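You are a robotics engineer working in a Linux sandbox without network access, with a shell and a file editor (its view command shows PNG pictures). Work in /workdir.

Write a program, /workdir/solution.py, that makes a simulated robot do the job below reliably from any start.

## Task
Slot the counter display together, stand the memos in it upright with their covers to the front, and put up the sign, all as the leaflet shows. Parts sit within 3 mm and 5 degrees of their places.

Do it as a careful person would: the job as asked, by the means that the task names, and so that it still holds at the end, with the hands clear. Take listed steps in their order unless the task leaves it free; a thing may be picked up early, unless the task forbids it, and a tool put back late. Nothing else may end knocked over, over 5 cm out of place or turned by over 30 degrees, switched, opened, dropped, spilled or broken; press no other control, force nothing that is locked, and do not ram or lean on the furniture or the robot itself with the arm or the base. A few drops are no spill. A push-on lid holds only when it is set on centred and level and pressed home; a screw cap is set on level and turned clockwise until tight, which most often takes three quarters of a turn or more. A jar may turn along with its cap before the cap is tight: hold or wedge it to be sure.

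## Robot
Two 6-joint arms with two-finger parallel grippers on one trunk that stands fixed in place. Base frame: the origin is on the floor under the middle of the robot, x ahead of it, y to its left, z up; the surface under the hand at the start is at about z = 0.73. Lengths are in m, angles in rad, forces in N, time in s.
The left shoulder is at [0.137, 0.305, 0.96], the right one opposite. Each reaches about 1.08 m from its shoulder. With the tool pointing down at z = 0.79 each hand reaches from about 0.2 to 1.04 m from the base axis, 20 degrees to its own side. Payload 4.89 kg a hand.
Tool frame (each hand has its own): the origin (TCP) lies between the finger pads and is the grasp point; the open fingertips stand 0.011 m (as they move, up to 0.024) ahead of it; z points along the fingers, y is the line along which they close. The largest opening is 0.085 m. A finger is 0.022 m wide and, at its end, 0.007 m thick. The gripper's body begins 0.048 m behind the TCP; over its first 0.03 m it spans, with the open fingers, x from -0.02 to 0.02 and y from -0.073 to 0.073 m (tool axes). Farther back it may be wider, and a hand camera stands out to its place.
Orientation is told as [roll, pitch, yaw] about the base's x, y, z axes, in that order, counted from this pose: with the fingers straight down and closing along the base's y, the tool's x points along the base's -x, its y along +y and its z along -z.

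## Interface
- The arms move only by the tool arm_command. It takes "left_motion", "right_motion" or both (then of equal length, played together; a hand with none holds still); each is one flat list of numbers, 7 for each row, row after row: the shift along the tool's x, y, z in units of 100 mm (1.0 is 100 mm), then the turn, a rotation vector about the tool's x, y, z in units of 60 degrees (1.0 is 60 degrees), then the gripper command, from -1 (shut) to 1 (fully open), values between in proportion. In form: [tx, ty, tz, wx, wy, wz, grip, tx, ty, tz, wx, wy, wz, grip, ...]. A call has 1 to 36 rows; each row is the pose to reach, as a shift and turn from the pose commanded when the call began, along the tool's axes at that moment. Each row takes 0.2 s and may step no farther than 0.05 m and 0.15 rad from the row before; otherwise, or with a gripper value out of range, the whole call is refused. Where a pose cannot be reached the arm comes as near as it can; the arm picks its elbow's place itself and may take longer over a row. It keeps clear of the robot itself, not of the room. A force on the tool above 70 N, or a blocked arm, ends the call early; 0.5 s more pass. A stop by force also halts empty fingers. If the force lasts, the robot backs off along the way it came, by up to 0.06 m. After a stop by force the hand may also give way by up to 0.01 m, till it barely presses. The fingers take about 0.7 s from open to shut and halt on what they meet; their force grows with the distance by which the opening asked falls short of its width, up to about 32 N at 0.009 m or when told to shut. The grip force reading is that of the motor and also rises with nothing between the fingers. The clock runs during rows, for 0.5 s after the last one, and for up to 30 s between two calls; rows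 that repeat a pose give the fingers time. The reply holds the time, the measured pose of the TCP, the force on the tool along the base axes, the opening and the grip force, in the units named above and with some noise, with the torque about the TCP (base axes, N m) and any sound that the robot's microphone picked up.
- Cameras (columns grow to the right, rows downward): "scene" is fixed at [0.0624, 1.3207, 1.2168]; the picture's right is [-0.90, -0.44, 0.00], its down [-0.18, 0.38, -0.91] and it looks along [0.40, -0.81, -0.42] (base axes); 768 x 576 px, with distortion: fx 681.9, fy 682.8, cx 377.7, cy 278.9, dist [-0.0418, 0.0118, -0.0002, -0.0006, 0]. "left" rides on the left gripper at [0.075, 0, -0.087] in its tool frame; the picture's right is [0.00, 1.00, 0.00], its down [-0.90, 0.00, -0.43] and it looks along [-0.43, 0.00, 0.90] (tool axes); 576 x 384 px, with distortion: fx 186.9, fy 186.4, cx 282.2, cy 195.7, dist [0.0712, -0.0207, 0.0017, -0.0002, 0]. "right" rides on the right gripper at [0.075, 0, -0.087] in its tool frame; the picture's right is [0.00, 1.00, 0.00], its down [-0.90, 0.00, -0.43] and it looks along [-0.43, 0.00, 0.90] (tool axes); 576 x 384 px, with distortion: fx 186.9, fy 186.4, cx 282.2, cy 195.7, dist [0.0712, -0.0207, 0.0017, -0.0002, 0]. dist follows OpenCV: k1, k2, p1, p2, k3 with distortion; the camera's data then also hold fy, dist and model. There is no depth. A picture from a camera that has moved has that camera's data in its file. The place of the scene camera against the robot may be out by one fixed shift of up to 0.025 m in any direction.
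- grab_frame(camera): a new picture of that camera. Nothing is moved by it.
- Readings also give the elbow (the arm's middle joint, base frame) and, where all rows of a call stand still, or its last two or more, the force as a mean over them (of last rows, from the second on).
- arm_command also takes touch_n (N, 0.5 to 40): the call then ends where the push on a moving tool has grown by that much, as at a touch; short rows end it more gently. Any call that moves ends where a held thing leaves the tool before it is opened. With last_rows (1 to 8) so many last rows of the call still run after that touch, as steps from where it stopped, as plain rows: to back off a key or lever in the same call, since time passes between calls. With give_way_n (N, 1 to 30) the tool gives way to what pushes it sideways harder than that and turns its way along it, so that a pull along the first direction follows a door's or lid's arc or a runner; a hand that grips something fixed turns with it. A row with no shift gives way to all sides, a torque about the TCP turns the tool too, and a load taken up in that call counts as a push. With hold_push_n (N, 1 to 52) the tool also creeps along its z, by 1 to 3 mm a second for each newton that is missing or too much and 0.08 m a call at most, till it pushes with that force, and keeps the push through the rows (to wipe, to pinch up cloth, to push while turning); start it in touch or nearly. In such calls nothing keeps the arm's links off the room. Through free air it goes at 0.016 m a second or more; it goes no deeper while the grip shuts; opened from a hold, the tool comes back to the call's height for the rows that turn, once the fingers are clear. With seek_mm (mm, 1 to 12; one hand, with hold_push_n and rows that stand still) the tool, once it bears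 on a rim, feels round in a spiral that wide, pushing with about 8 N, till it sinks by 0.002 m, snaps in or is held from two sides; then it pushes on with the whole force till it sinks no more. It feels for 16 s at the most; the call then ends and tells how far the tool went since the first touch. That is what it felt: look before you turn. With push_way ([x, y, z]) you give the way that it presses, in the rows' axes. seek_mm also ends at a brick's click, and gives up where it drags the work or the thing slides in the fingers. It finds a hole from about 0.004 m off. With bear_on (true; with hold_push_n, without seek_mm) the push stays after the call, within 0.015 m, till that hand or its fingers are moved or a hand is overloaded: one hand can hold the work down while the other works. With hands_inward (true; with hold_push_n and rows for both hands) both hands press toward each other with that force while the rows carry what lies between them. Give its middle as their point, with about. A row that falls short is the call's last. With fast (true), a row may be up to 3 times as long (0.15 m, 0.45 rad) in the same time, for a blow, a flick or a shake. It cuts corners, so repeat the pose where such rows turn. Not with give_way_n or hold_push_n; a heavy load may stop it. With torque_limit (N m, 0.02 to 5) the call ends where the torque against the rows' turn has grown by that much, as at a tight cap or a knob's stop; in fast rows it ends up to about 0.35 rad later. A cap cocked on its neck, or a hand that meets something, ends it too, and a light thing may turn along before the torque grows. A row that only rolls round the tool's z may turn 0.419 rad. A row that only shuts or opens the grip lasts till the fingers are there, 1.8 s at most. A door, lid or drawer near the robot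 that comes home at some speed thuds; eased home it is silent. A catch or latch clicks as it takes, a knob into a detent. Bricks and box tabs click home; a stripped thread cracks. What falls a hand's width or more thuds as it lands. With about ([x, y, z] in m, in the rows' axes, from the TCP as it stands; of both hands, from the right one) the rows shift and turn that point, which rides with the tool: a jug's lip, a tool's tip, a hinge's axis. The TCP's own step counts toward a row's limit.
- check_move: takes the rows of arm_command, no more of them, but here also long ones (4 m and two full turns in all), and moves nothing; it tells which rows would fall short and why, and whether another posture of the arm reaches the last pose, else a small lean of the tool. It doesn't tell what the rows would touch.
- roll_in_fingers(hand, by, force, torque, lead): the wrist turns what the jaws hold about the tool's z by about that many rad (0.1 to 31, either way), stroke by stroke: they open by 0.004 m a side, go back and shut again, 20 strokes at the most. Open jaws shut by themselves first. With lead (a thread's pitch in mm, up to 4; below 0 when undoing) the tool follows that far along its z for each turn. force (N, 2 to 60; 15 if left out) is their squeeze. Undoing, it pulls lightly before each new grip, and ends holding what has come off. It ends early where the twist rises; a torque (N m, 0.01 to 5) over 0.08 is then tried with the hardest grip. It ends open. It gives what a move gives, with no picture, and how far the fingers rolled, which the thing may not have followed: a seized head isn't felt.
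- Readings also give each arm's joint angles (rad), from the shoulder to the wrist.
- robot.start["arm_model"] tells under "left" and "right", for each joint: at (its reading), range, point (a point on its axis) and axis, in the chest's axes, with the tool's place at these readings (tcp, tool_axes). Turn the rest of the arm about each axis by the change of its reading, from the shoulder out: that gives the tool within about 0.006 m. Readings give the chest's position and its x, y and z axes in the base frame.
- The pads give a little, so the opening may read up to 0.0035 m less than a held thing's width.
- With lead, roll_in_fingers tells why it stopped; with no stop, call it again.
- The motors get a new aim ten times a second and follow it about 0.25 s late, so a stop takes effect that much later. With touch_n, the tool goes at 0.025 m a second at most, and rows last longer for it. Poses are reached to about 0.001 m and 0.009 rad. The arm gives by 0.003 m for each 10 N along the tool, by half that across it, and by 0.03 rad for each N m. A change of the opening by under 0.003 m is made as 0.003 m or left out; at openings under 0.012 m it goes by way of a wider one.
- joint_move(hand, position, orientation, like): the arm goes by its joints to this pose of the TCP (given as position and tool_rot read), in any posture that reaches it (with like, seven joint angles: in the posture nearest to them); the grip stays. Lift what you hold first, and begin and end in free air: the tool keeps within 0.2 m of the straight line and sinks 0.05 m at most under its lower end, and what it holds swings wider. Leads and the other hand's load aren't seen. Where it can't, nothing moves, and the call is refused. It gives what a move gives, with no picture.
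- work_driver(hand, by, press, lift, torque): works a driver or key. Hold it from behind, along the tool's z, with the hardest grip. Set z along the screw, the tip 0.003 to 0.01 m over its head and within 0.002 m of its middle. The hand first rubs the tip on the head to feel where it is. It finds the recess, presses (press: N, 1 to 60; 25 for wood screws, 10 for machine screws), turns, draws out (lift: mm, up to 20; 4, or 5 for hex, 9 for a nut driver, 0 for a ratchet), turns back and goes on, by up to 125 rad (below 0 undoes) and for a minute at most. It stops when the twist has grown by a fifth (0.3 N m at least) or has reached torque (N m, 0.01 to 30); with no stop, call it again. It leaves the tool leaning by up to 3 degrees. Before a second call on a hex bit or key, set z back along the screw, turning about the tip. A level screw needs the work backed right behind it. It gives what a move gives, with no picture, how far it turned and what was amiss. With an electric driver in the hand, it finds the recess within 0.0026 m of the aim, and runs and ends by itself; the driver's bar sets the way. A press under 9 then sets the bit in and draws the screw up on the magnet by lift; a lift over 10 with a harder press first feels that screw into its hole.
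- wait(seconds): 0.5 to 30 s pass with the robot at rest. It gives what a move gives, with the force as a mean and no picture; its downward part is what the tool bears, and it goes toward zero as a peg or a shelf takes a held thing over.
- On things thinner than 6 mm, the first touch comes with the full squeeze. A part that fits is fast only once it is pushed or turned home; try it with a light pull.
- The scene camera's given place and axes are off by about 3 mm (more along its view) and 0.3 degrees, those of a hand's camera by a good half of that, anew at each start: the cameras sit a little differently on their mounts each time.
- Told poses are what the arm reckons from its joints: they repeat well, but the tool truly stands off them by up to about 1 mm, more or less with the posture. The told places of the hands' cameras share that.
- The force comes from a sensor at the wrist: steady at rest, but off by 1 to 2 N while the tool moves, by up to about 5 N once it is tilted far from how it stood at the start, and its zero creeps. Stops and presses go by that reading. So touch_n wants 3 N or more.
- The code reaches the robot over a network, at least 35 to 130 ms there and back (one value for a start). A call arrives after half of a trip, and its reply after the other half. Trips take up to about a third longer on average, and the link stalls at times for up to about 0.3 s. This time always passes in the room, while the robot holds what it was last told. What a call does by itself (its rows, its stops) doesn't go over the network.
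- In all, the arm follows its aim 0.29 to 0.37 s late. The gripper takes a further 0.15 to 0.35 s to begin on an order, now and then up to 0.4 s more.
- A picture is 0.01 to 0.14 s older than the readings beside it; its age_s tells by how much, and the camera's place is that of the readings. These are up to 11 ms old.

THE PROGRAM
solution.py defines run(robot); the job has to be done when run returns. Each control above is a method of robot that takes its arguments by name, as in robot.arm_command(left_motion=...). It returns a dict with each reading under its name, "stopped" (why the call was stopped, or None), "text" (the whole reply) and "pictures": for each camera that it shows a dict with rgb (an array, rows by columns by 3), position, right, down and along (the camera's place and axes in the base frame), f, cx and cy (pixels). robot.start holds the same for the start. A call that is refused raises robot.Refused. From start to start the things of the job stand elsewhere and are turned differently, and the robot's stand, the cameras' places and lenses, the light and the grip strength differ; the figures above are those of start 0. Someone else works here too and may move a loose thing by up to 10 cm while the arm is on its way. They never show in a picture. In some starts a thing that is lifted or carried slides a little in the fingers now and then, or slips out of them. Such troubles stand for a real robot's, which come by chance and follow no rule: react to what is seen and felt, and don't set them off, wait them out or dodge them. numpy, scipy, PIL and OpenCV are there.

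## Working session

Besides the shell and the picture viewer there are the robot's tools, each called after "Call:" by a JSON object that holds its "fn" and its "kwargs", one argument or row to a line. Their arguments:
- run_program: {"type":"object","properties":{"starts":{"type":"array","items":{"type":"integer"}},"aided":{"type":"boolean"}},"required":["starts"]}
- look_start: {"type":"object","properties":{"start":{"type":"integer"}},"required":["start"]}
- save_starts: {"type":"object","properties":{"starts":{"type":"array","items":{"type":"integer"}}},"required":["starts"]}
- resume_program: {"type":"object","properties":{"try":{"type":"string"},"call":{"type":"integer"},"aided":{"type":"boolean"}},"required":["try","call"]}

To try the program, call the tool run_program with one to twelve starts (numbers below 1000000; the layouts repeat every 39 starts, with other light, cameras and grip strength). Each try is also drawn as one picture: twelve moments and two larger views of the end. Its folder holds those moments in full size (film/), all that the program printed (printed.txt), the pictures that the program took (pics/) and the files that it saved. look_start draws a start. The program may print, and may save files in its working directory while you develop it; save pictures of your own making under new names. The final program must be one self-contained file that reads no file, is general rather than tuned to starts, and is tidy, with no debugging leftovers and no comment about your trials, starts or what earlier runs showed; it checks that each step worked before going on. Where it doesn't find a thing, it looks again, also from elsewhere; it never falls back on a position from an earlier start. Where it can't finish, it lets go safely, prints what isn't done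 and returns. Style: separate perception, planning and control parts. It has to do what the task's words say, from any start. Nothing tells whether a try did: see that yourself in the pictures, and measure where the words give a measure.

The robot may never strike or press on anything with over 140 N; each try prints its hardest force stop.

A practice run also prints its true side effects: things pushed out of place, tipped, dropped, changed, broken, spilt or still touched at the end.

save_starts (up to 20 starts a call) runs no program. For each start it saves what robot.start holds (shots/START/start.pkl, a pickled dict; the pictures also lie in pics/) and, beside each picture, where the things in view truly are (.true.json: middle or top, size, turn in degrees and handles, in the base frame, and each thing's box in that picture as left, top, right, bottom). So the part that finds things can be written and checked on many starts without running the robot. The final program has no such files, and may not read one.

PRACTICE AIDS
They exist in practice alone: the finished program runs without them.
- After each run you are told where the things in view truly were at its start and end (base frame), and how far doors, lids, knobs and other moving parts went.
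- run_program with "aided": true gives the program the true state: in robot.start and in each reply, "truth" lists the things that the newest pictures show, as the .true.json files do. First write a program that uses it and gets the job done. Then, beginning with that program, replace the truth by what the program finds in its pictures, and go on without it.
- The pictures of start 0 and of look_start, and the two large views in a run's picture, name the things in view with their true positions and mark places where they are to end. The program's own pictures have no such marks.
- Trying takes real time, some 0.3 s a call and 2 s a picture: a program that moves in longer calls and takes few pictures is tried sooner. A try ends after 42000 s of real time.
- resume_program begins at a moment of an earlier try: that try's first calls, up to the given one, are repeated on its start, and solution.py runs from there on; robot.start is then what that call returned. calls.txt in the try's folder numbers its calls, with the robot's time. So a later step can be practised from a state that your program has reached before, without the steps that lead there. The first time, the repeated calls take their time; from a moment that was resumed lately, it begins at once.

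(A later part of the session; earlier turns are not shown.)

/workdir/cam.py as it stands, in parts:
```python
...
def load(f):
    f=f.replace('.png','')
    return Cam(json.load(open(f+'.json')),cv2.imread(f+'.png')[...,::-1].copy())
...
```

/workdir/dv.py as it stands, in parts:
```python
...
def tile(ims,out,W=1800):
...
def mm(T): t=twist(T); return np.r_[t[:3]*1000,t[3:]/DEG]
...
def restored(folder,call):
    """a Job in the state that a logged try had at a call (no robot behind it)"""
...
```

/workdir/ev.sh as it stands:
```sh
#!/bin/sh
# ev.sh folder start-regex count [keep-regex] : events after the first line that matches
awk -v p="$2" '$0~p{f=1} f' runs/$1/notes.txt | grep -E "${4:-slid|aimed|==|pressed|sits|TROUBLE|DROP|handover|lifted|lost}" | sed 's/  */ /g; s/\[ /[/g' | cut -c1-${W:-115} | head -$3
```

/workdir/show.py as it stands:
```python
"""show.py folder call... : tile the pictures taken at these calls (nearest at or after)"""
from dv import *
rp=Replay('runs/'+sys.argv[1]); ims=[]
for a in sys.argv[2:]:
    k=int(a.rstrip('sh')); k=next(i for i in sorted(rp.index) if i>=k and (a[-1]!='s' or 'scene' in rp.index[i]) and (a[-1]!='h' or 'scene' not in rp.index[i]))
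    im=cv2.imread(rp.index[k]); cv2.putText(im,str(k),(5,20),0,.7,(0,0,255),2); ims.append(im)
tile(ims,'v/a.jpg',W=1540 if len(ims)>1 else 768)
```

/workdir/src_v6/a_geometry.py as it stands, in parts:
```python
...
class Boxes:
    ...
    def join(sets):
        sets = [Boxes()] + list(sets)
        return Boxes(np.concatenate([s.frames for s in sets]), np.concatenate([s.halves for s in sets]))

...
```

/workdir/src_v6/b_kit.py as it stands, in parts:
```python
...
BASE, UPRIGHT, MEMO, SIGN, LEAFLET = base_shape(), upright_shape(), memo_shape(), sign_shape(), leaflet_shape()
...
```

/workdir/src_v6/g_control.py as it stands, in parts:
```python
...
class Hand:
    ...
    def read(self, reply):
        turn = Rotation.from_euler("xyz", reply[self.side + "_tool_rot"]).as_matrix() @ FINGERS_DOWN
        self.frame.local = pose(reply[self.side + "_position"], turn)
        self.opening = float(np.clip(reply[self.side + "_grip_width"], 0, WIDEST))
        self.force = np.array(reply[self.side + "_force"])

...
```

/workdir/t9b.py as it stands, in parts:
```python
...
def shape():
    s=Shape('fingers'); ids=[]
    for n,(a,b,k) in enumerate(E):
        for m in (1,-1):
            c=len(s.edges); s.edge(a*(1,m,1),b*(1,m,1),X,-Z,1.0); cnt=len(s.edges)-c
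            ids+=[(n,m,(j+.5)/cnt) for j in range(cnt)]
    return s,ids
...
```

```bash
cd /workdir && python3 show.py 017_start249 778 782 783 784 814 815 && cat ft.py | head -20 && python3 - <<'EOF'
import pickle,numpy as np
np.set_printoptions(precision=3,suppress=True,linewidth=200)
log=pickle.load(open('/workdir/runs/017_start249/log.pkl','rb'))
for k in range(774,842):
    n,kw,r=log[k]
    if n=='arm_command':
        h='left' if 'left_motion' in kw else 'right'
        print(k,h,len(kw[h+'_motion'])//7,r['clock'],np.array(r[h+'_position']),np.array(r[h+'_tool_rot']),np.array(r['right_force']),np.array(r['right_torque']),r['right_grip_width'],r['right_finger_force'],(r['stopped'] or '')[:50],[x for x in r if 'sound' in x or 'hear' in x])
EOF
```

```text
"""ft.py folder side from to : force/torque of a hand in the base's (display) frame given yaw"""
from dv import *
log=pickle.load(open('runs/'+sys.argv[1]+'/log.pkl','rb')); side=sys.argv[2]; yaw=float(sys.argv[5])*DEG
R=standing(0,0,0,yaw)[:3,:3]
for k in range(int(sys.argv[3]),int(sys.argv[4])+1):
    name,kw,r=log[k]
    if side+'_force' in r: print(k,name[:4],'rows',len(kw.get(side+'_motion',[]))//7,'p',(R.T@np.array(r[side+'_position'])*1000).round(1),'F',(R.T@np.array(r[side+'_force'])).round(1),'T',(R.T@np.array(r[side+'_torque'])).round(2),'w %.1f'%(r[side+'_grip_width']*1000),r[side+'_finger_force'],'STOP' if r['stopped'] else '')
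774 right 4 1271.0 [ 0.692 -0.141  0.865] [-0.003 -0.56  -2.384] [-0.4 -0.8  2. ] [ 0.25 -0.16 -0.01] 0.0241 0.0  []
775 right 1 1271.9 [ 0.692 -0.141  0.865] [-0.002 -0.558 -2.384] [-0.4 -0.9  2. ] [ 0.27 -0.15 -0.02] 0.0241 0.1  []
776 right 4 1274.0 [ 0.692 -0.141  0.865] [-0.002 -0.558 -2.384] [-0.3 -1.2  2.3] [ 0.29 -0.18 -0.02] 0.0081 33.9  []
777 right 5 1276.1 [ 0.692 -0.142  0.901] [-0.003 -0.558 -2.384] [-0.6 -1.   0.7] [ 0.25 -0.14 -0.01] 0.0081 33.6  []
779 right 36 1284.2 [0.81  0.003 1.103] [ 0.11  -0.05  -0.529] [ 0.3 -0.4 -0.4] [0.06 0.05 0.06] 0.0081 33.7  []
780 right 16 1288.1 [0.882 0.107 1.083] [ 0.    -0.553  0.766] [-0.3  0.8 -1. ] [-0.09 -0.01  0.02] 0.0081 34.3  []
781 left 24 1294.0 [0.86  0.238 0.976] [-1.253  0.004  0.785] [-0.2  0.2 -1.5] [-0.01 -0.03  0.03] 0.0081 34.0  []
785 right 11 1300.2 [0.88  0.107 0.984] [ 0.    -0.553  0.766] [-0.3  0.5  0.1] [-0.01 -0.06  0.03] 0.0081 33.9 stopped in row 11 (right hand): the force on the t []
786 right 2 1301.3 [0.88  0.107 0.993] [ 0.    -0.553  0.766] [ 0.   0.1 -1.3] [-0.02  0.    0.04] 0.0081 33.4  []
787 left 24 1306.8 [0.34  0.579 1.162] [ 0.005  0.004 -0.004] [ 0.3  0.4 -0.5] [-0.08  0.09  0.05] 0.0076 34.5  []
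788 right 11 1309.8 [0.882 0.106 1.084] [ 0.007 -0.548  0.763] [ 0.1  0.3 -1.1] [-0.03  0.03  0.05] 0.0076 33.9  []
789 left 24 1315.7 [0.828 0.227 0.976] [-1.251  0.003  1.049] [-0.1  0.6 -1.5] [-0.06  0.    0.02] 0.0076 33.4  []
793 right 11 1321.9 [0.882 0.106 0.984] [ 0.009 -0.548  0.761] [0.2 0.6 0.2] [0.01 0.03 0.04] 0.0076 33.8 stopped in row 11 (right hand): the force on the t []
794 right 2 1323.0 [0.881 0.106 0.991] [ 0.007 -0.547  0.762] [-0.6  0.7 -1.4] [-0.06 -0.06 -0.02] 0.0076 34.3  []
795 left 24 1328.5 [0.34  0.579 1.162] [0.003 0.005 0.002] [-0.2  0.2 -1.4] [ 0.01 -0.01  0.03] 0.0076 33.5  []
796 right 11 1331.5 [0.879 0.106 1.084] [ 0.    -0.553  0.766] [-0.4  0.7 -0.8] [-0.1  -0.01  0.  ] 0.0076 34.1  []
797 left 24 1337.4 [0.86  0.237 0.976] [-1.253  0.007  0.784] [0.  0.4 0.2] [-0.12  0.09  0.04] 0.0076 33.9  []
801 right 11 1343.7 [0.878 0.106 0.984] [-0.004 -0.567  0.768] [-0.2  0.3  0.2] [ 0.03 -0.13  0.03] 0.0076 34.2 stopped in row 11 (right hand): the force on the t []
802 right 2 1344.8 [0.878 0.106 0.992] [-0.002 -0.564  0.766] [ 0.2  0.4 -1.5] [-0.02  0.01  0.03] 0.0076 33.8  []
803 left 24 1350.3 [0.342 0.58  1.163] [ 0.     0.002 -0.005] [-0.1  0.9 -1.6] [-0.07 -0.02  0.  ] 0.0076 33.8  []
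804 right 11 1353.3 [0.88  0.104 1.085] [ 0.007 -0.558  0.754] [-0.3  0.8 -0.7] [-0.11  0.01 -0.01] 0.0081 34.3  []
805 left 24 1359.2 [0.86  0.236 0.976] [-1.251  0.004  0.787] [ 0.3  0.5 -0.9] [-0.07  0.07  0.04] 0.0076 34.2  []
809 right 11 1365.5 [0.879 0.104 0.984] [ 0.003 -0.576  0.756] [ 0.4  0.8 -0.6] [-0.01 -0.06  0.03] 0.0076 33.2 stopped in row 11 (right hand): the force on the t []
810 right 2 1366.6 [0.88  0.104 0.992] [ 0.012 -0.571  0.751] [-0.3  0.3 -1.9] [ 0.01 -0.05  0.01] 0.0076 33.9  []
811 left 24 1372.3 [0.341 0.578 1.164] [ 0.     0.007 -0.003] [-0.5  0.3 -1.5] [-0.01 -0.05  0.  ] 0.0076 34.0  []
812 right 11 1375.2 [0.878 0.104 1.085] [ 0.012 -0.571  0.76 ] [ 0.2  0.3 -1.9] [0.02 0.   0.06] 0.0076 33.9  []
813 left 24 1381.1 [0.861 0.241 0.975] [-1.255 -0.002  0.791] [ 0.1  0.8 -2. ] [-0.04 -0.01  0.02] 0.0081 33.8  []
817 right 2 1383.3 [0.879 0.104 1.093] [ 0.012 -0.571  0.76 ] [ 0.6  0.4 -1.7] [0.   0.05 0.07] 0.0076 34.3  []
818 left 24 1389.2 [0.34  0.58  1.159] [ 0.003 -0.002  0.004] [ 0.   0.2 -1.3] [-0.01  0.01  0.04] 0.0076 33.3  []
819 right 36 1397.3 [ 0.628 -0.164  1.143] [-0.007 -0.759 -2.389] [-0.8 -1.5  1.7] [ 0.39 -0.24 -0.06] 0.0076 33.4  []
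820 right 18 1401.5 [ 0.709 -0.127  0.927] [-0.009 -0.759 -2.389] [-0.3 -1.7  1. ] [ 0.34 -0.14 -0.09] 0.0076 33.7  []
821 left 36 1410.0 [ 0.563 -0.119  0.903] [ 1.259 -0.002 -2.351] [-0.6 -1.4  1.2] [ 0.34 -0.2  -0.05] 0.0076 33.4  []
822 left 2 1411.1 [ 0.564 -0.119  0.878] [ 1.259 -0.002 -2.351] [-0.7 -1.2  0.9] [ 0.29 -0.19 -0.02] 0.0076 33.6  []
826 right 1 1412.3 [ 0.71  -0.127  0.921] [-0.009 -0.77  -2.397] [-0.5 -0.8  1.5] [ 0.29 -0.2  -0.01] 0.0076 33.7  []
830 right 1 1413.9 [ 0.71  -0.126  0.923] [-0.009 -0.766 -2.397] [-0.3 -1.3  1.1] [ 0.32 -0.16 -0.06] 0.0076 33.6  []
831 right 1 1414.8 [ 0.71  -0.126  0.923] [-0.007 -0.764 -2.405] [-0.5 -1.3  1. ] [ 0.31 -0.16 -0.05] 0.0076 34.0  []
832 right 1 1415.7 [ 0.71  -0.126  0.923] [ 0.002 -0.759 -2.412] [-0.5 -1.1  0.9] [ 0.28 -0.17 -0.05] 0.0076 33.5  []
833 right 24 1418.5 [ 0.71  -0.126  0.91 ] [ 0.002 -0.759 -2.412] [ 0.  -1.4  1.5] [ 0.33 -0.15 -0.07] 0.0076 33.3 stopped in row 11 (right hand): the force on the t []
837 right 1 1419.6 [ 0.71  -0.126  0.91 ] [ 0.002 -0.759 -2.412] [ 0.  -1.2  1.6] [ 0.31 -0.13 -0.06] 0.0076 33.4  []
838 left 36 1427.7 [0.39  0.59  1.149] [ 0.058 -0.056 -0.138] [-0.4 -1.2  2. ] [ 0.3  -0.14 -0.04] 0.0076 33.9  []
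839 left 2 1428.8 [0.339 0.581 1.157] [-0.004 -0.007  0.003] [-0.3 -1.2  1.3] [ 0.27 -0.13 -0.04] 0.0076 33.7  []
840 right 36 1434.3 [ 0.657 -0.135  1.129] [-0.222 -0.531 -1.997] [-0.5 -1.1  0.5] [ 0.21 -0.11 -0.03] 0.0 26.2 stopped in row 24 (right hand): the held thing lef ['heard']
841 right 4 1436.4 [ 0.657 -0.135  1.129] [-0.22  -0.529 -1.997] [-0.6 -1.3  0.8] [ 0.24 -0.11 -0.04] 0.016 0.0  []
```

View /workdir/v/a.jpg

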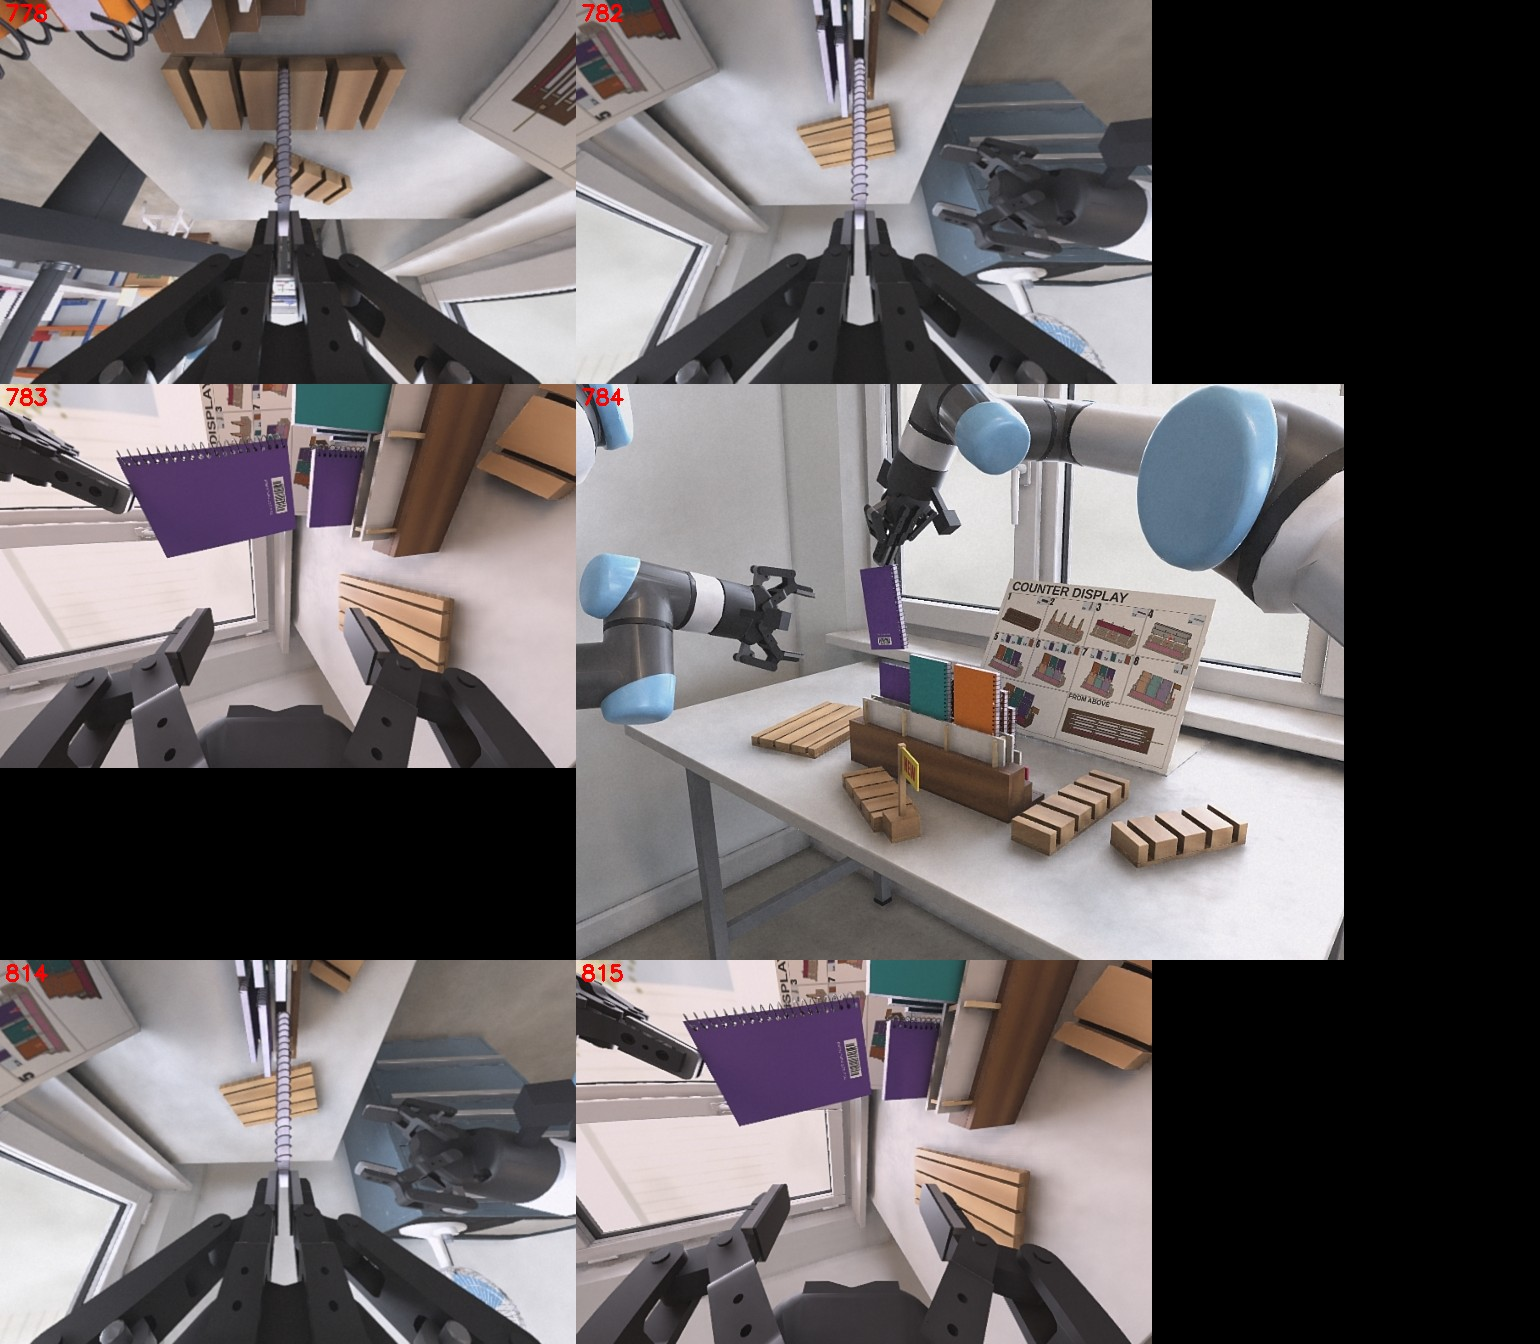

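```bash
cd /workdir && cat > t32.py <<'EOF'
import glob,re
for f in sorted(glob.glob('runs/01[5-7]_start*/notes.txt')):
    L=open(f).read().split('\n'); out=[]; name=''; first=False
    for i,l in enumerate(L):
        if '] == ' in l: name=l.split('== ')[1].split(' [')[0]; first=True; n=0
        if '] held' in l and first:
            v=float(l.split('held ')[1].split()[0]); n+=1
            loc=[x for x in L[i-2:i] if 'locate' in x][-1]
            sh=[float(x) for x in re.findall(r' (-?\d\.\d\d)(?= )',loc.split('[',2)[1] if False else loc[loc.index('locate'):loc.index('[',3)])]
            if v>3 or max(sh)<.52: out.append('%s %s %.0f %.2f %s'%(l.split()[0],name,v,max(sh),re.sub(r' +',' ',loc[loc.index('[',3):])))
            if n>=2: first=False
        if 'DROP' in l: out.append(l[:22]+' '+name)
    if out: print(f[5:17]); print('   '+'\n   '.join(out))
EOF
python3 t32.py | cut -c1-170
```

```text
015_start156
   [56] upright 1 left 6 0.67 [ 0.19 0.61 -5.35 -0.28 -1.1 -0.27] 0.74/122 0.74/175 0.67/190
   [678] orange memo of row 3 left 6 0.69 [-1.23 -0.05 -5.44 -0.13 0.43 -0.11] 0.82/31 0.61/96 0.80/144
   [1134] sign left 8 0.75 [ 6.58 0.24 -4.1 -0.31 -3.64 0.03] 0.77/104 0.83/156 0.76/198
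   [1448] sign left 9 0.74 [ 7.03 0.05 -4.93 -0.16 -4.05 0.03] 0.76/101 0.83/156 0.76/191
   [1662] sign left 4 0.76 [ 2.07 -0.13 -2.79 -0. -1.57 0.03] 0.80/66 0.72/60 0.77/173
015_start157
   [79] upright 1 right 16 0.68 [ 2.83 0.23 -13.76 -0.22 -2.53 -0.12] 0.74/88 0.70/193 0.77/62
   [125] upright 2 right 5 0.71 [ 3.39 0.35 -1.75 -0.39 -2.64 -0.46] 0.79/110 0.66/173 0.69/155
   [255] DROP name rail [ name rail left
   [280] name rail left 3 0.66 [-0.82 -0.29 -2.23 0.18 -0.33 -0.28] 0.84/48 0.63/237 0.65/219
   [683] teal memo of row 1 right 17 0.65 [ -1.64 -0.22 -15.68 0.08 1.65 -0.18] 0.63/62 0.55/95 0.82/137
   [756] orange memo of row 2 right 14 0.81 [ -1.49 0.21 -13.53 0.16 0.23 -0.14] 0.81/31 0.90/95 0.82/134
   [1058] sign left 4 0.72 [ 3.54 -0.04 -2.47 0.21 -2.04 -0.06] 0.86/40 0.71/158 0.69/157
015_start159
   [244] name rail left 3 0.80 [ 2.8 0.03 0.51 0.06 0.12 -0.25] 0.84/60 0.80/231 0.78/241
015_start163
   [632] teal memo of row 2 right 4 0.81 [ 3.41 0.21 0.68 -0.07 -0.12 0.05] 0.58/46 0.92/96 0.92/96
   [775] purple memo of row 3 right 3 0.81 [ 2.99 0.03 0.18 0.04 -0.05 0.2 ] 0.68/51 0.88/95 0.91/96
   [914] sign right 3 0.73 [-3.01 0.11 1.58 -0.12 0.98 0.12] 0.56/103 0.77/203 0.80/160
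   [1129] sign right 4 0.74 [-3.06 0.07 2.15 -0.04 0.77 0.15] 0.53/103 0.79/200 0.82/159
015_start167
   [339] rail 1 left 1 0.48 [ 0.33 0. -0. 0.04 -0.44 -0.02] 0.70/48 0.43/238 0.00/0
   [388] rail 2 left 0 0.49 [ 0.05 0.02 -0.35 0.05 -0.05 -0.05] 0.74/48 0.44/239 0.00/0
   [428] rail 3 left 2 0.49 [ 1.28 0.06 -0.33 -0.04 -0.53 -0.04] 0.76/46 0.44/238 0.00/0
016_start202
   [445] rail 3 left 6 0.64 [-5.24 -0.04 2.17 0.11 0.28 -0.17] 0.83/44 0.60/182 0.72/176
016_start207
   [313] rail 1 left 1 0.51 [ 0.15 0.05 -0.4 -0.01 -0.14 0.07] 0.53/61 0.47/234 0.57/129
   [466] DROP rail [ 751. rail 2 right
016_start210
   [140] upright 2 right 16 0.67 [ -1.76 -0. -15.4 0.08 0.33 0.25] 0.82/101 0.65/197 0.71/109
016_start212
   [222] upright 2 right 8 0.72 [ 2.07 -0.11 -6.36 0.06 -2.15 -0.02] 0.68/96 0.84/191 0.73/196
   [313] upright 4 left 7 0.68 [-1.65 0.26 -6.36 -0.23 0.41 -0.14] 0.76/81 0.70/164 0.00/0
016_start215
   [69] upright 1 left 2 0.49 [ 0.92 -0.27 -1.14 0.03 -0.72 -0.39] 0.61/92 0.61/167 0.33/189
   [73] upright 1 left 1 0.50 [ 0.12 0.07 -0.49 0.04 0.06 0.25] 0.74/95 0.64/150 0.27/190
   [122] upright 2 left 3 0.49 [-1.56 0.05 -2.65 -0.1 0.62 -0.11] 0.76/82 0.61/168 0.26/184
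016_start219
   [76] upright 1 left 19 0.60 [ 1.76 0.01 -7.64 -0.07 -3.03 0.01] 0.42/23 0.60/165 0.70/183
   [125] upright 2 left 5 0.70 [ 2.12 0.06 -3.76 -0.02 -1.22 0.12] 0.80/96 0.58/156 0.74/174
   [164] DROP upright [64 upright 3 left
   [228] DROP upright [60 upright 4 left
   [342] DROP rail [996.6 rail 1 left
   [417] rail 2 left 6 0.60 [ 0.91 -0.25 -4.1 0.27 -0.59 0.1 ] 0.58/44 0.58/232 0.72/226
016_start225
   [58] upright 1 left 5 0.73 [ 0.1 0.22 -4.24 -0.12 -0.92 -0.25] 0.86/111 0.50/190 0.87/181
   [393] rail 2 left 5 0.58 [-0.55 -0.38 -4.13 0.38 0.25 -0.03] 0.89/57 0.57/232 0.48/152
   [483] orange memo of row 1 left 14 0.67 [ -1.14 -0.29 -13.81 -0.03 0.29 -0.46] 0.71/61 0.69/96 0.72/134
   [487] orange memo of row 1 left 7 0.76 [-0.25 0. -6.86 0.05 0.4 0.05] 0.72/61 0.84/86 0.80/136
   [524] teal memo of row 1 left 4 0.83 [-0.93 -0.42 -3.19 0.07 0.4 -0.37] 0.64/35 0.92/96 0.81/133
016_start229
   [71] upright 1 left 4 0.69 [ 3.46 -0.05 -0.81 0.15 -2.1 -0.01] 0.73/16 0.69/147 0.00/0
   [321] rail 1 left 4 0.62 [-0.51 -0.1 2.27 -0.13 -0.47 -0.15] 0.80/79 0.55/234 0.00/0
   [325] rail 1 left 1 0.42 [-0. 0.01 -0.12 0.04 0.03 -0.01] 0.71/65 0.32/203 0.00/0
   [379] rail 2 left 2 0.47 [-0.51 -0.2 -0.8 0.11 0.35 -0.05] 0.86/45 0.39/224 0.00/0
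   [441] rail 3 left 8 0.48 [ 7.75 -0.08 0.54 -0.21 -0.11 0.03] 0.87/49 0.45/226 0.00/0
017_start241
   [300] rail 1 left 15 0.70 [ 5.6 0.06 -6.5 -0.02 -3.07 0.25] 0.70/72 0.75/195
   [540] orange memo of row 1 right 5 0.81 [-1.49 -0.15 -4.03 0.12 0.84 -0.03] 0.85/13 0.89/96 0.80/92
   [575] teal memo of row 1 right 5 0.76 [-0.86 -0.04 -5.06 0.08 0.15 0.13] 0.58/55 0.91/96 0.83/91
   [650] orange memo of row 2 right 9 0.78 [-3.78 -0.03 -7.11 -0.05 2.1 -0.01] 0.69/12 0.89/96 0.77/93
017_start246
   [301] rail 1 left 2 0.51 [-0.69 0.44 0.71 -0.33 -0.28 -0.02] 0.52/60 0.49/235 0.53/132
   [350] rail 2 left 2 0.51 [-1.33 0.51 0.8 -0.38 -0.35 0.02] 0.52/76 0.45/232 0.66/88
017_start249
   [121] DROP upright [70 upright 2 left
   [289] name rail left 18 0.72 [-1.51 0.55 -6.35 -0.61 4.49 -0.14] 0.85/63 0.67/233 0.81/241
   [600] orange memo of row 2 right 7 0.79 [-2.84 -0.01 -6.01 0.02 0. 0.02] 0.77/31 0.89/95 0.81/107
   [672] purple memo of row 2 right 3 0.82 [-3.37 -0.01 0. 0.08 0.13 0.03] 0.69/86 0.93/94 0.94/106
   [784] purple memo of row 3 right 1 0.40 [ 0.26 -0.09 -0.03 0. -0.11 -0.05] 0.63/86 0.18/94 0.40/108
   [792] purple memo of row 3 right 1 0.40 [-0.03 -0.02 -0.08 -0.03 0.05 0.08] 0.63/84 0.16/93 0.43/107
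   [840] DROP memo [ 636. purple memo of row 3 right
017_start254
   [471] teal memo of row 1 left 5 0.83 [-0.47 -0.24 -4.8 0.05 -0.48 0.08] 0.64/28 0.95/91 0.87/133
017_start263
   [369] rail 2 left 11 0.65 [-0.48 -0.22 -3.65 -0.01 2.77 0.02] 0.88/80 0.54/225 0.76/229
017_start270
   [422] rail 3 left 3 0.71 [ 3.06 -0.49 0.55 0.3 -0.09 0.05] 0.79/70 0.67/229 0.72/218
```

```bash
cd /workdir && W=170 ./ev.sh 017_start270 "== purple memo of row 2" 42 "slid|aimed|==|pressed|sits|TROUBLE|DROP|handover|lifted|lost|locate|watcher"; grep -E "sits (rail|name)" runs/017_start270/notes.txt | sed 's/  */ /g' | cut -c1-120
```

```text
[629] == purple memo of row 2 right [0. 0. 128.96 180. -0. 0. ]
[642] lifted [-0.3 0. -0.4] 0.83 273 0.80 293
[643] watcher [49.88 -242.95 220.51]
[647] locate memo 0.82 0.78 [0.27 0.11 0.13 -0.11 -0.1 -0.2 ] 0.70/94 0.87/136 0.84/131
[651] locate memo 0.81 0.77 [-0.43 0.07 -0.83 0.2 -0.06 0.06] 0.84/93 0.85/111 0.76/115
[654] aimed (0, 0) [0.47 -0.64 0.49 -0.1 0.07 0.26]
[658] locate memo 0.84 0.80 [0.95 0.07 0.46 0.09 -0.12 -0.01] 0.92/77 0.77/76 0.83/80
[658] slid 28.00 [1.66 -0.38 28.51 0.01 -0.05 0.27] [-0.3 0.1 0.3] 1.10
[662] locate memo 0.80 0.76 [0.17 0.01 -0.05 0.02 -0.17 0. ] 0.93/61 0.68/64 0.79/57
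[662] slid -4.00 [0.86 -0.02 0.1 0.04 -0.32 0.29] [-0.1 0.1 1.6] 0.27
[667] locate memo 0.87 0.83 0.83 0.79 0.57 0.79 [-0.05 -0.05 0.02 -0.02 0.07 0.01] 0.95/84 0.74/65 0.88/91
[667] sits memo 0.87 [0.27 -0.31 -0.03] 0.03 [0.12 0.07 0.44]
[667] == orange memo of row 3 right [0.41 -0. 128.91 -179.01 0. 18.82]
[679] lifted [-0.4 -0.6 -0.1] 0.78 260 0.79 269
[680] watcher [50.93 -242.39 205.21]
[684] locate memo 0.80 0.76 [0.49 0.31 0.02 0.05 0.08 0.1 ] 0.70/93 0.82/136 0.86/131
[688] locate memo 0.77 0.73 [0.36 -0.13 -1.22 -0.07 -0.36 -0.07] 0.70/92 0.79/119 0.80/79
[690] aimed (0, 0) [0.03 -0.41 -0.75 -0.12 0.26 -0.29]
[694] locate memo 0.76 0.72 [-0.38 0.05 0.08 0.18 0.15 0.17] 0.70/91 0.78/115 0.81/72
[694] slid 28.00 [-0.24 -0.08 35.63 0.17 0.44 -0.05] [-0.1 -0.3 1.8] 0.51
[698] locate memo 0.77 0.73 [0.06 0.04 0.07 0.08 -0.02 -0.04] 0.75/92 0.76/115 0.80/72
[698] slid 28.00 [-0.14 0.02 35.78 0.31 0.5 -0.18] [0.4 0. 1.6] 0.19
[702] locate memo 0.79 0.75 [0.25 0.07 -0.09 -0.01 -0.14 -0.1 ] 0.78/91 0.79/113 0.79/81
[704] aimed (0, 0) [-0.4 0.41 -0.04 0.17 0. 0.25]
[708] locate memo 0.77 0.73 [-0.05 0.09 0.07 -0.04 -0.04 -0.08] 0.78/91 0.75/115 0.80/72
[708] slid 28.00 [-0.58 0.21 35.6 0.14 0.01 0.14] [0.4 0.3 0.9] 0.28
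[712] locate memo 0.76 0.72 [-0.07 0.05 0.02 0.01 0.04 0. ] 0.78/91 0.72/115 0.80/72
[712] slid 28.00 [-0.6 0.21 35.65 0.16 0.11 0.12] [0.6 0.3 0.4] 0.10
[716] locate memo 0.79 0.75 [-0.5 -0.1 -0.02 0.02 0.11 -0.1 ] 0.80/98 0.78/110 0.78/81
[717] aimed (0, 1) [0.45 0.13 0.42 -0.14 -0.06 -0.06]
[721] locate memo 0.79 0.75 [0.74 -0.04 -0.27 -0.12 -0.44 -0.05] 0.77/89 0.79/115 0.82/72
[721] slid 28.00 [1.47 0.66 34.93 -0.33 -0.5 -0.06] [0.6 0.2 0.8] 0.95
[725] locate memo 0.79 0.75 [0.02 0.02 -0.05 0.03 -0.04 0.04] 0.77/89 0.78/115 0.82/72
[725] slid 28.00 [1.63 0.64 35.04 -0.32 -0.49 -0.01] [0.7 0.2 0.9] 0.14
[726] TROUBLE orange memo of row 3 the part does not go in
[729] watcher [50.91 -242.63 205.37]
[733] locate memo 0.80 0.76 [0.51 -0.05 0.92 -0.05 0.17 0.01] 0.71/92 0.84/136 0.82/131
[737] locate memo 0.77 0.73 [-0.6 0.07 -1.23 0.13 -0. 0.18] 0.69/91 0.81/87 0.81/79
[740] aimed (0, -1) [0.47 -0.69 -0.21 -0.18 0.07 -0.16]
[744] locate memo 0.74 0.70 [0.28 0.05 0.04 0.1 -0.22 0.02] 0.70/90 0.72/115 0.82/70
[744] slid 28.00 [0.28 -1.6 35.54 0.07 -0.04 -0.15] [0.5 0.1 1. ] 0.35
[748] locate memo 0.75 0.71 [0.25 0.09 -0.01 0.04 -0.19 0.04] 0.69/91 0.75/114 0.82/70
[300] sits name rail 0.85 [ 0.46 1.01 27.39] 32.87 [-0.16 2.17 -0.07]
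[307] sits name rail 0.84 [ 0.61 -0.22 7.75] 14.84 [-2.4 2.78 -0.02]
[314] sits name rail 0.87 [ 0.14 -0.3 0.3 ] 0.42 [-0.57 0.04 -0.02]
[352] sits rail 0.76 [-0.13 0.16 14.4 ] 18.34 [-0.4 1.56 0.12]
[359] sits rail 0.83 [-0.28 0.21 0.48] 0.56 [ 1.71 -0.01 -0.04]
[398] sits rail 0.68 [ 0.17 -0.28 10.85] 17.20 [-0.24 2.52 0.1 ]
[405] sits rail 0.84 [-0.07 0.16 0.57] 0.81 [ 2. -0.07 -0.06]
[443] sits rail 0.68 [ 0.6 -0.16 8.92] 14.42 [-1.93 2.15 0.11]
[450] sits rail 0.76 [-0.03 -0.26 0.4 ] 0.65 [-2.16 -0.06 -0.01]
```

View /workdir/runs/017_start270/film.png

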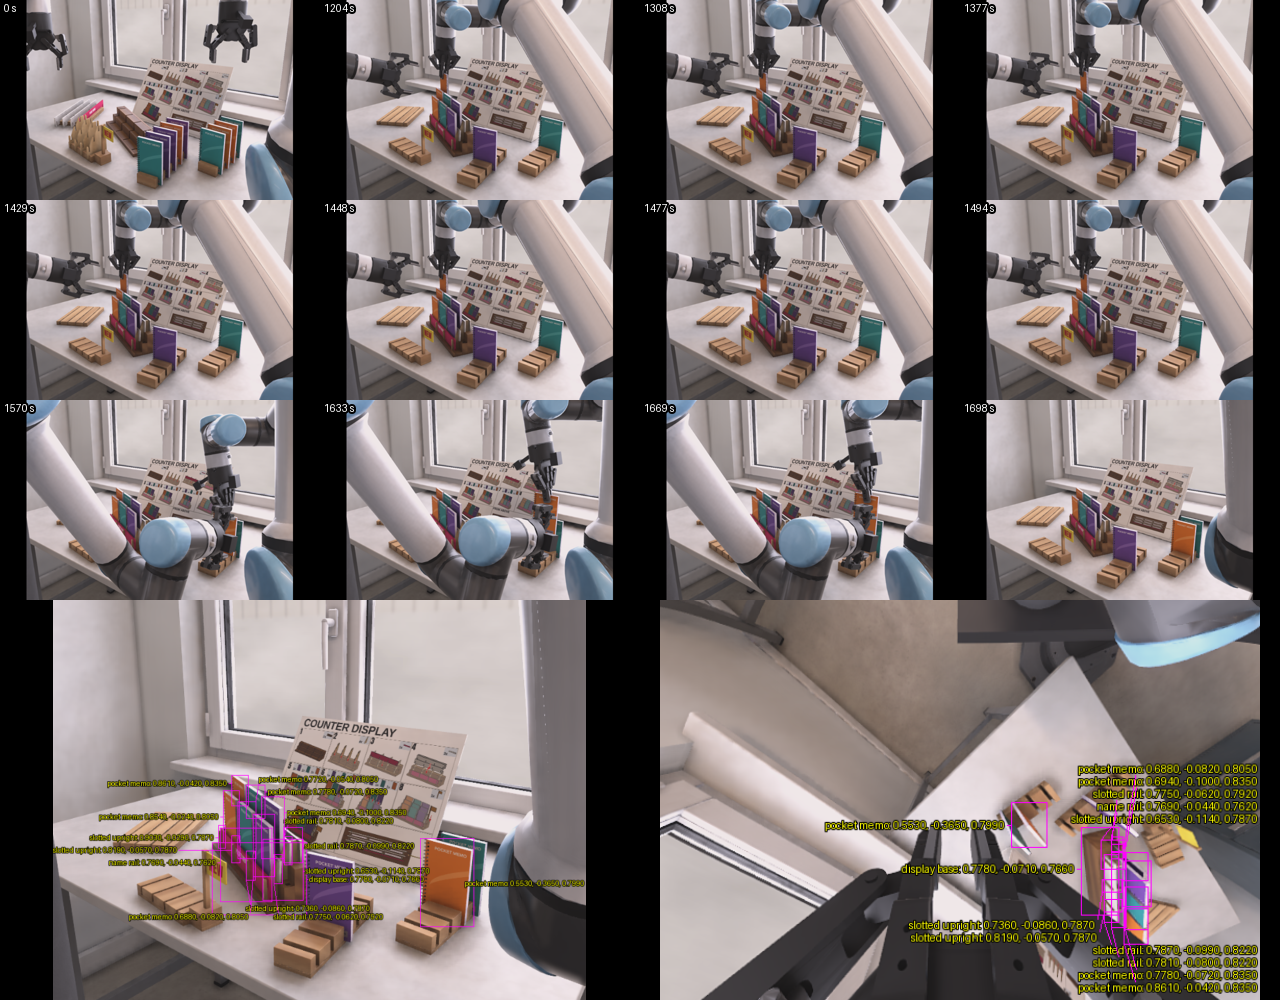

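```bash
cd /workdir && grep -E "\] (memo|colours|mounts)" runs/017_start270/notes.txt; cat > t33.py <<'EOF'
from dv import *
job=restored('017_start270',667)
for b in job.scene.bodies:
    if b.shape is MEMO: print(b.colour,b.parent.shape.name,mm(b.local),mm(b.pose)[[0,1,5]])
rp=job.rig.robot
ims=[]
for k in (692,693,694):
    im=cv2.imread(rp.index[k]); ims.append(cv2.resize(im,None,fx=1.5,fy=1.5,interpolation=cv2.INTER_CUBIC) if k<694 else cv2.resize(im[100:400,150:450],None,fx=2.5,fy=2.5,interpolation=cv2.INTER_CUBIC))
tile(ims,'v/a.jpg',W=1730)
EOF
python3 t33.py
```

```text
[47] memo [2.42 2.45 1.83 1.86 2.11]
[47] memo [ 0.26  0.18 -0.06 -0.95]
[47] colours [-63.97 -60.58 -39.4   53.62  54.42  56.5  208.59 209.2  210.78]
[47] mounts [ 0.31 -2.65  0.75 -0.16  0.09  0.06] [-1.21 -0.97 -1.78  0.01 -0.07 -0.03] 0.72 21635
teal base [ -0.09 -17.08  12.23   0.53   0.12  -0.34] [ 771.51  -55.59 -161.55]
purple base [88.19 -0.18 41.97  0.12  0.07  0.44] [ 693.38 -100.02 -160.77]
purple long memo rack [-0.28 -0.52  6.01 -0.09 -0.02  0.38] [ 526.04 -172.58 -127.11]
orange base [-87.59 -20.65  12.2    0.     0.09   0.42] [ 853.2   -24.03 -160.79]
purple base [ 88.42 -18.32  12.25   0.15   0.06  -0.11] [ 687.32  -82.92 -161.33]
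teal base [-0.32 -0.11 41.89 -0.11  0.18  0.23] [ 777.2   -71.58 -160.99]
orange base [-88.18  -0.29  42.18   0.32   0.13   0.41] [ 860.32  -43.11 -160.8 ]
orange short memo rack [   4.03   20.64    6.     -0.08   -0.22 -179.29] [ 545.01 -372.04   42.72]
teal short memo rack [   3.78   63.11    5.99   -0.07    0.21 -179.63] [ 573.62 -403.44   42.38]
```

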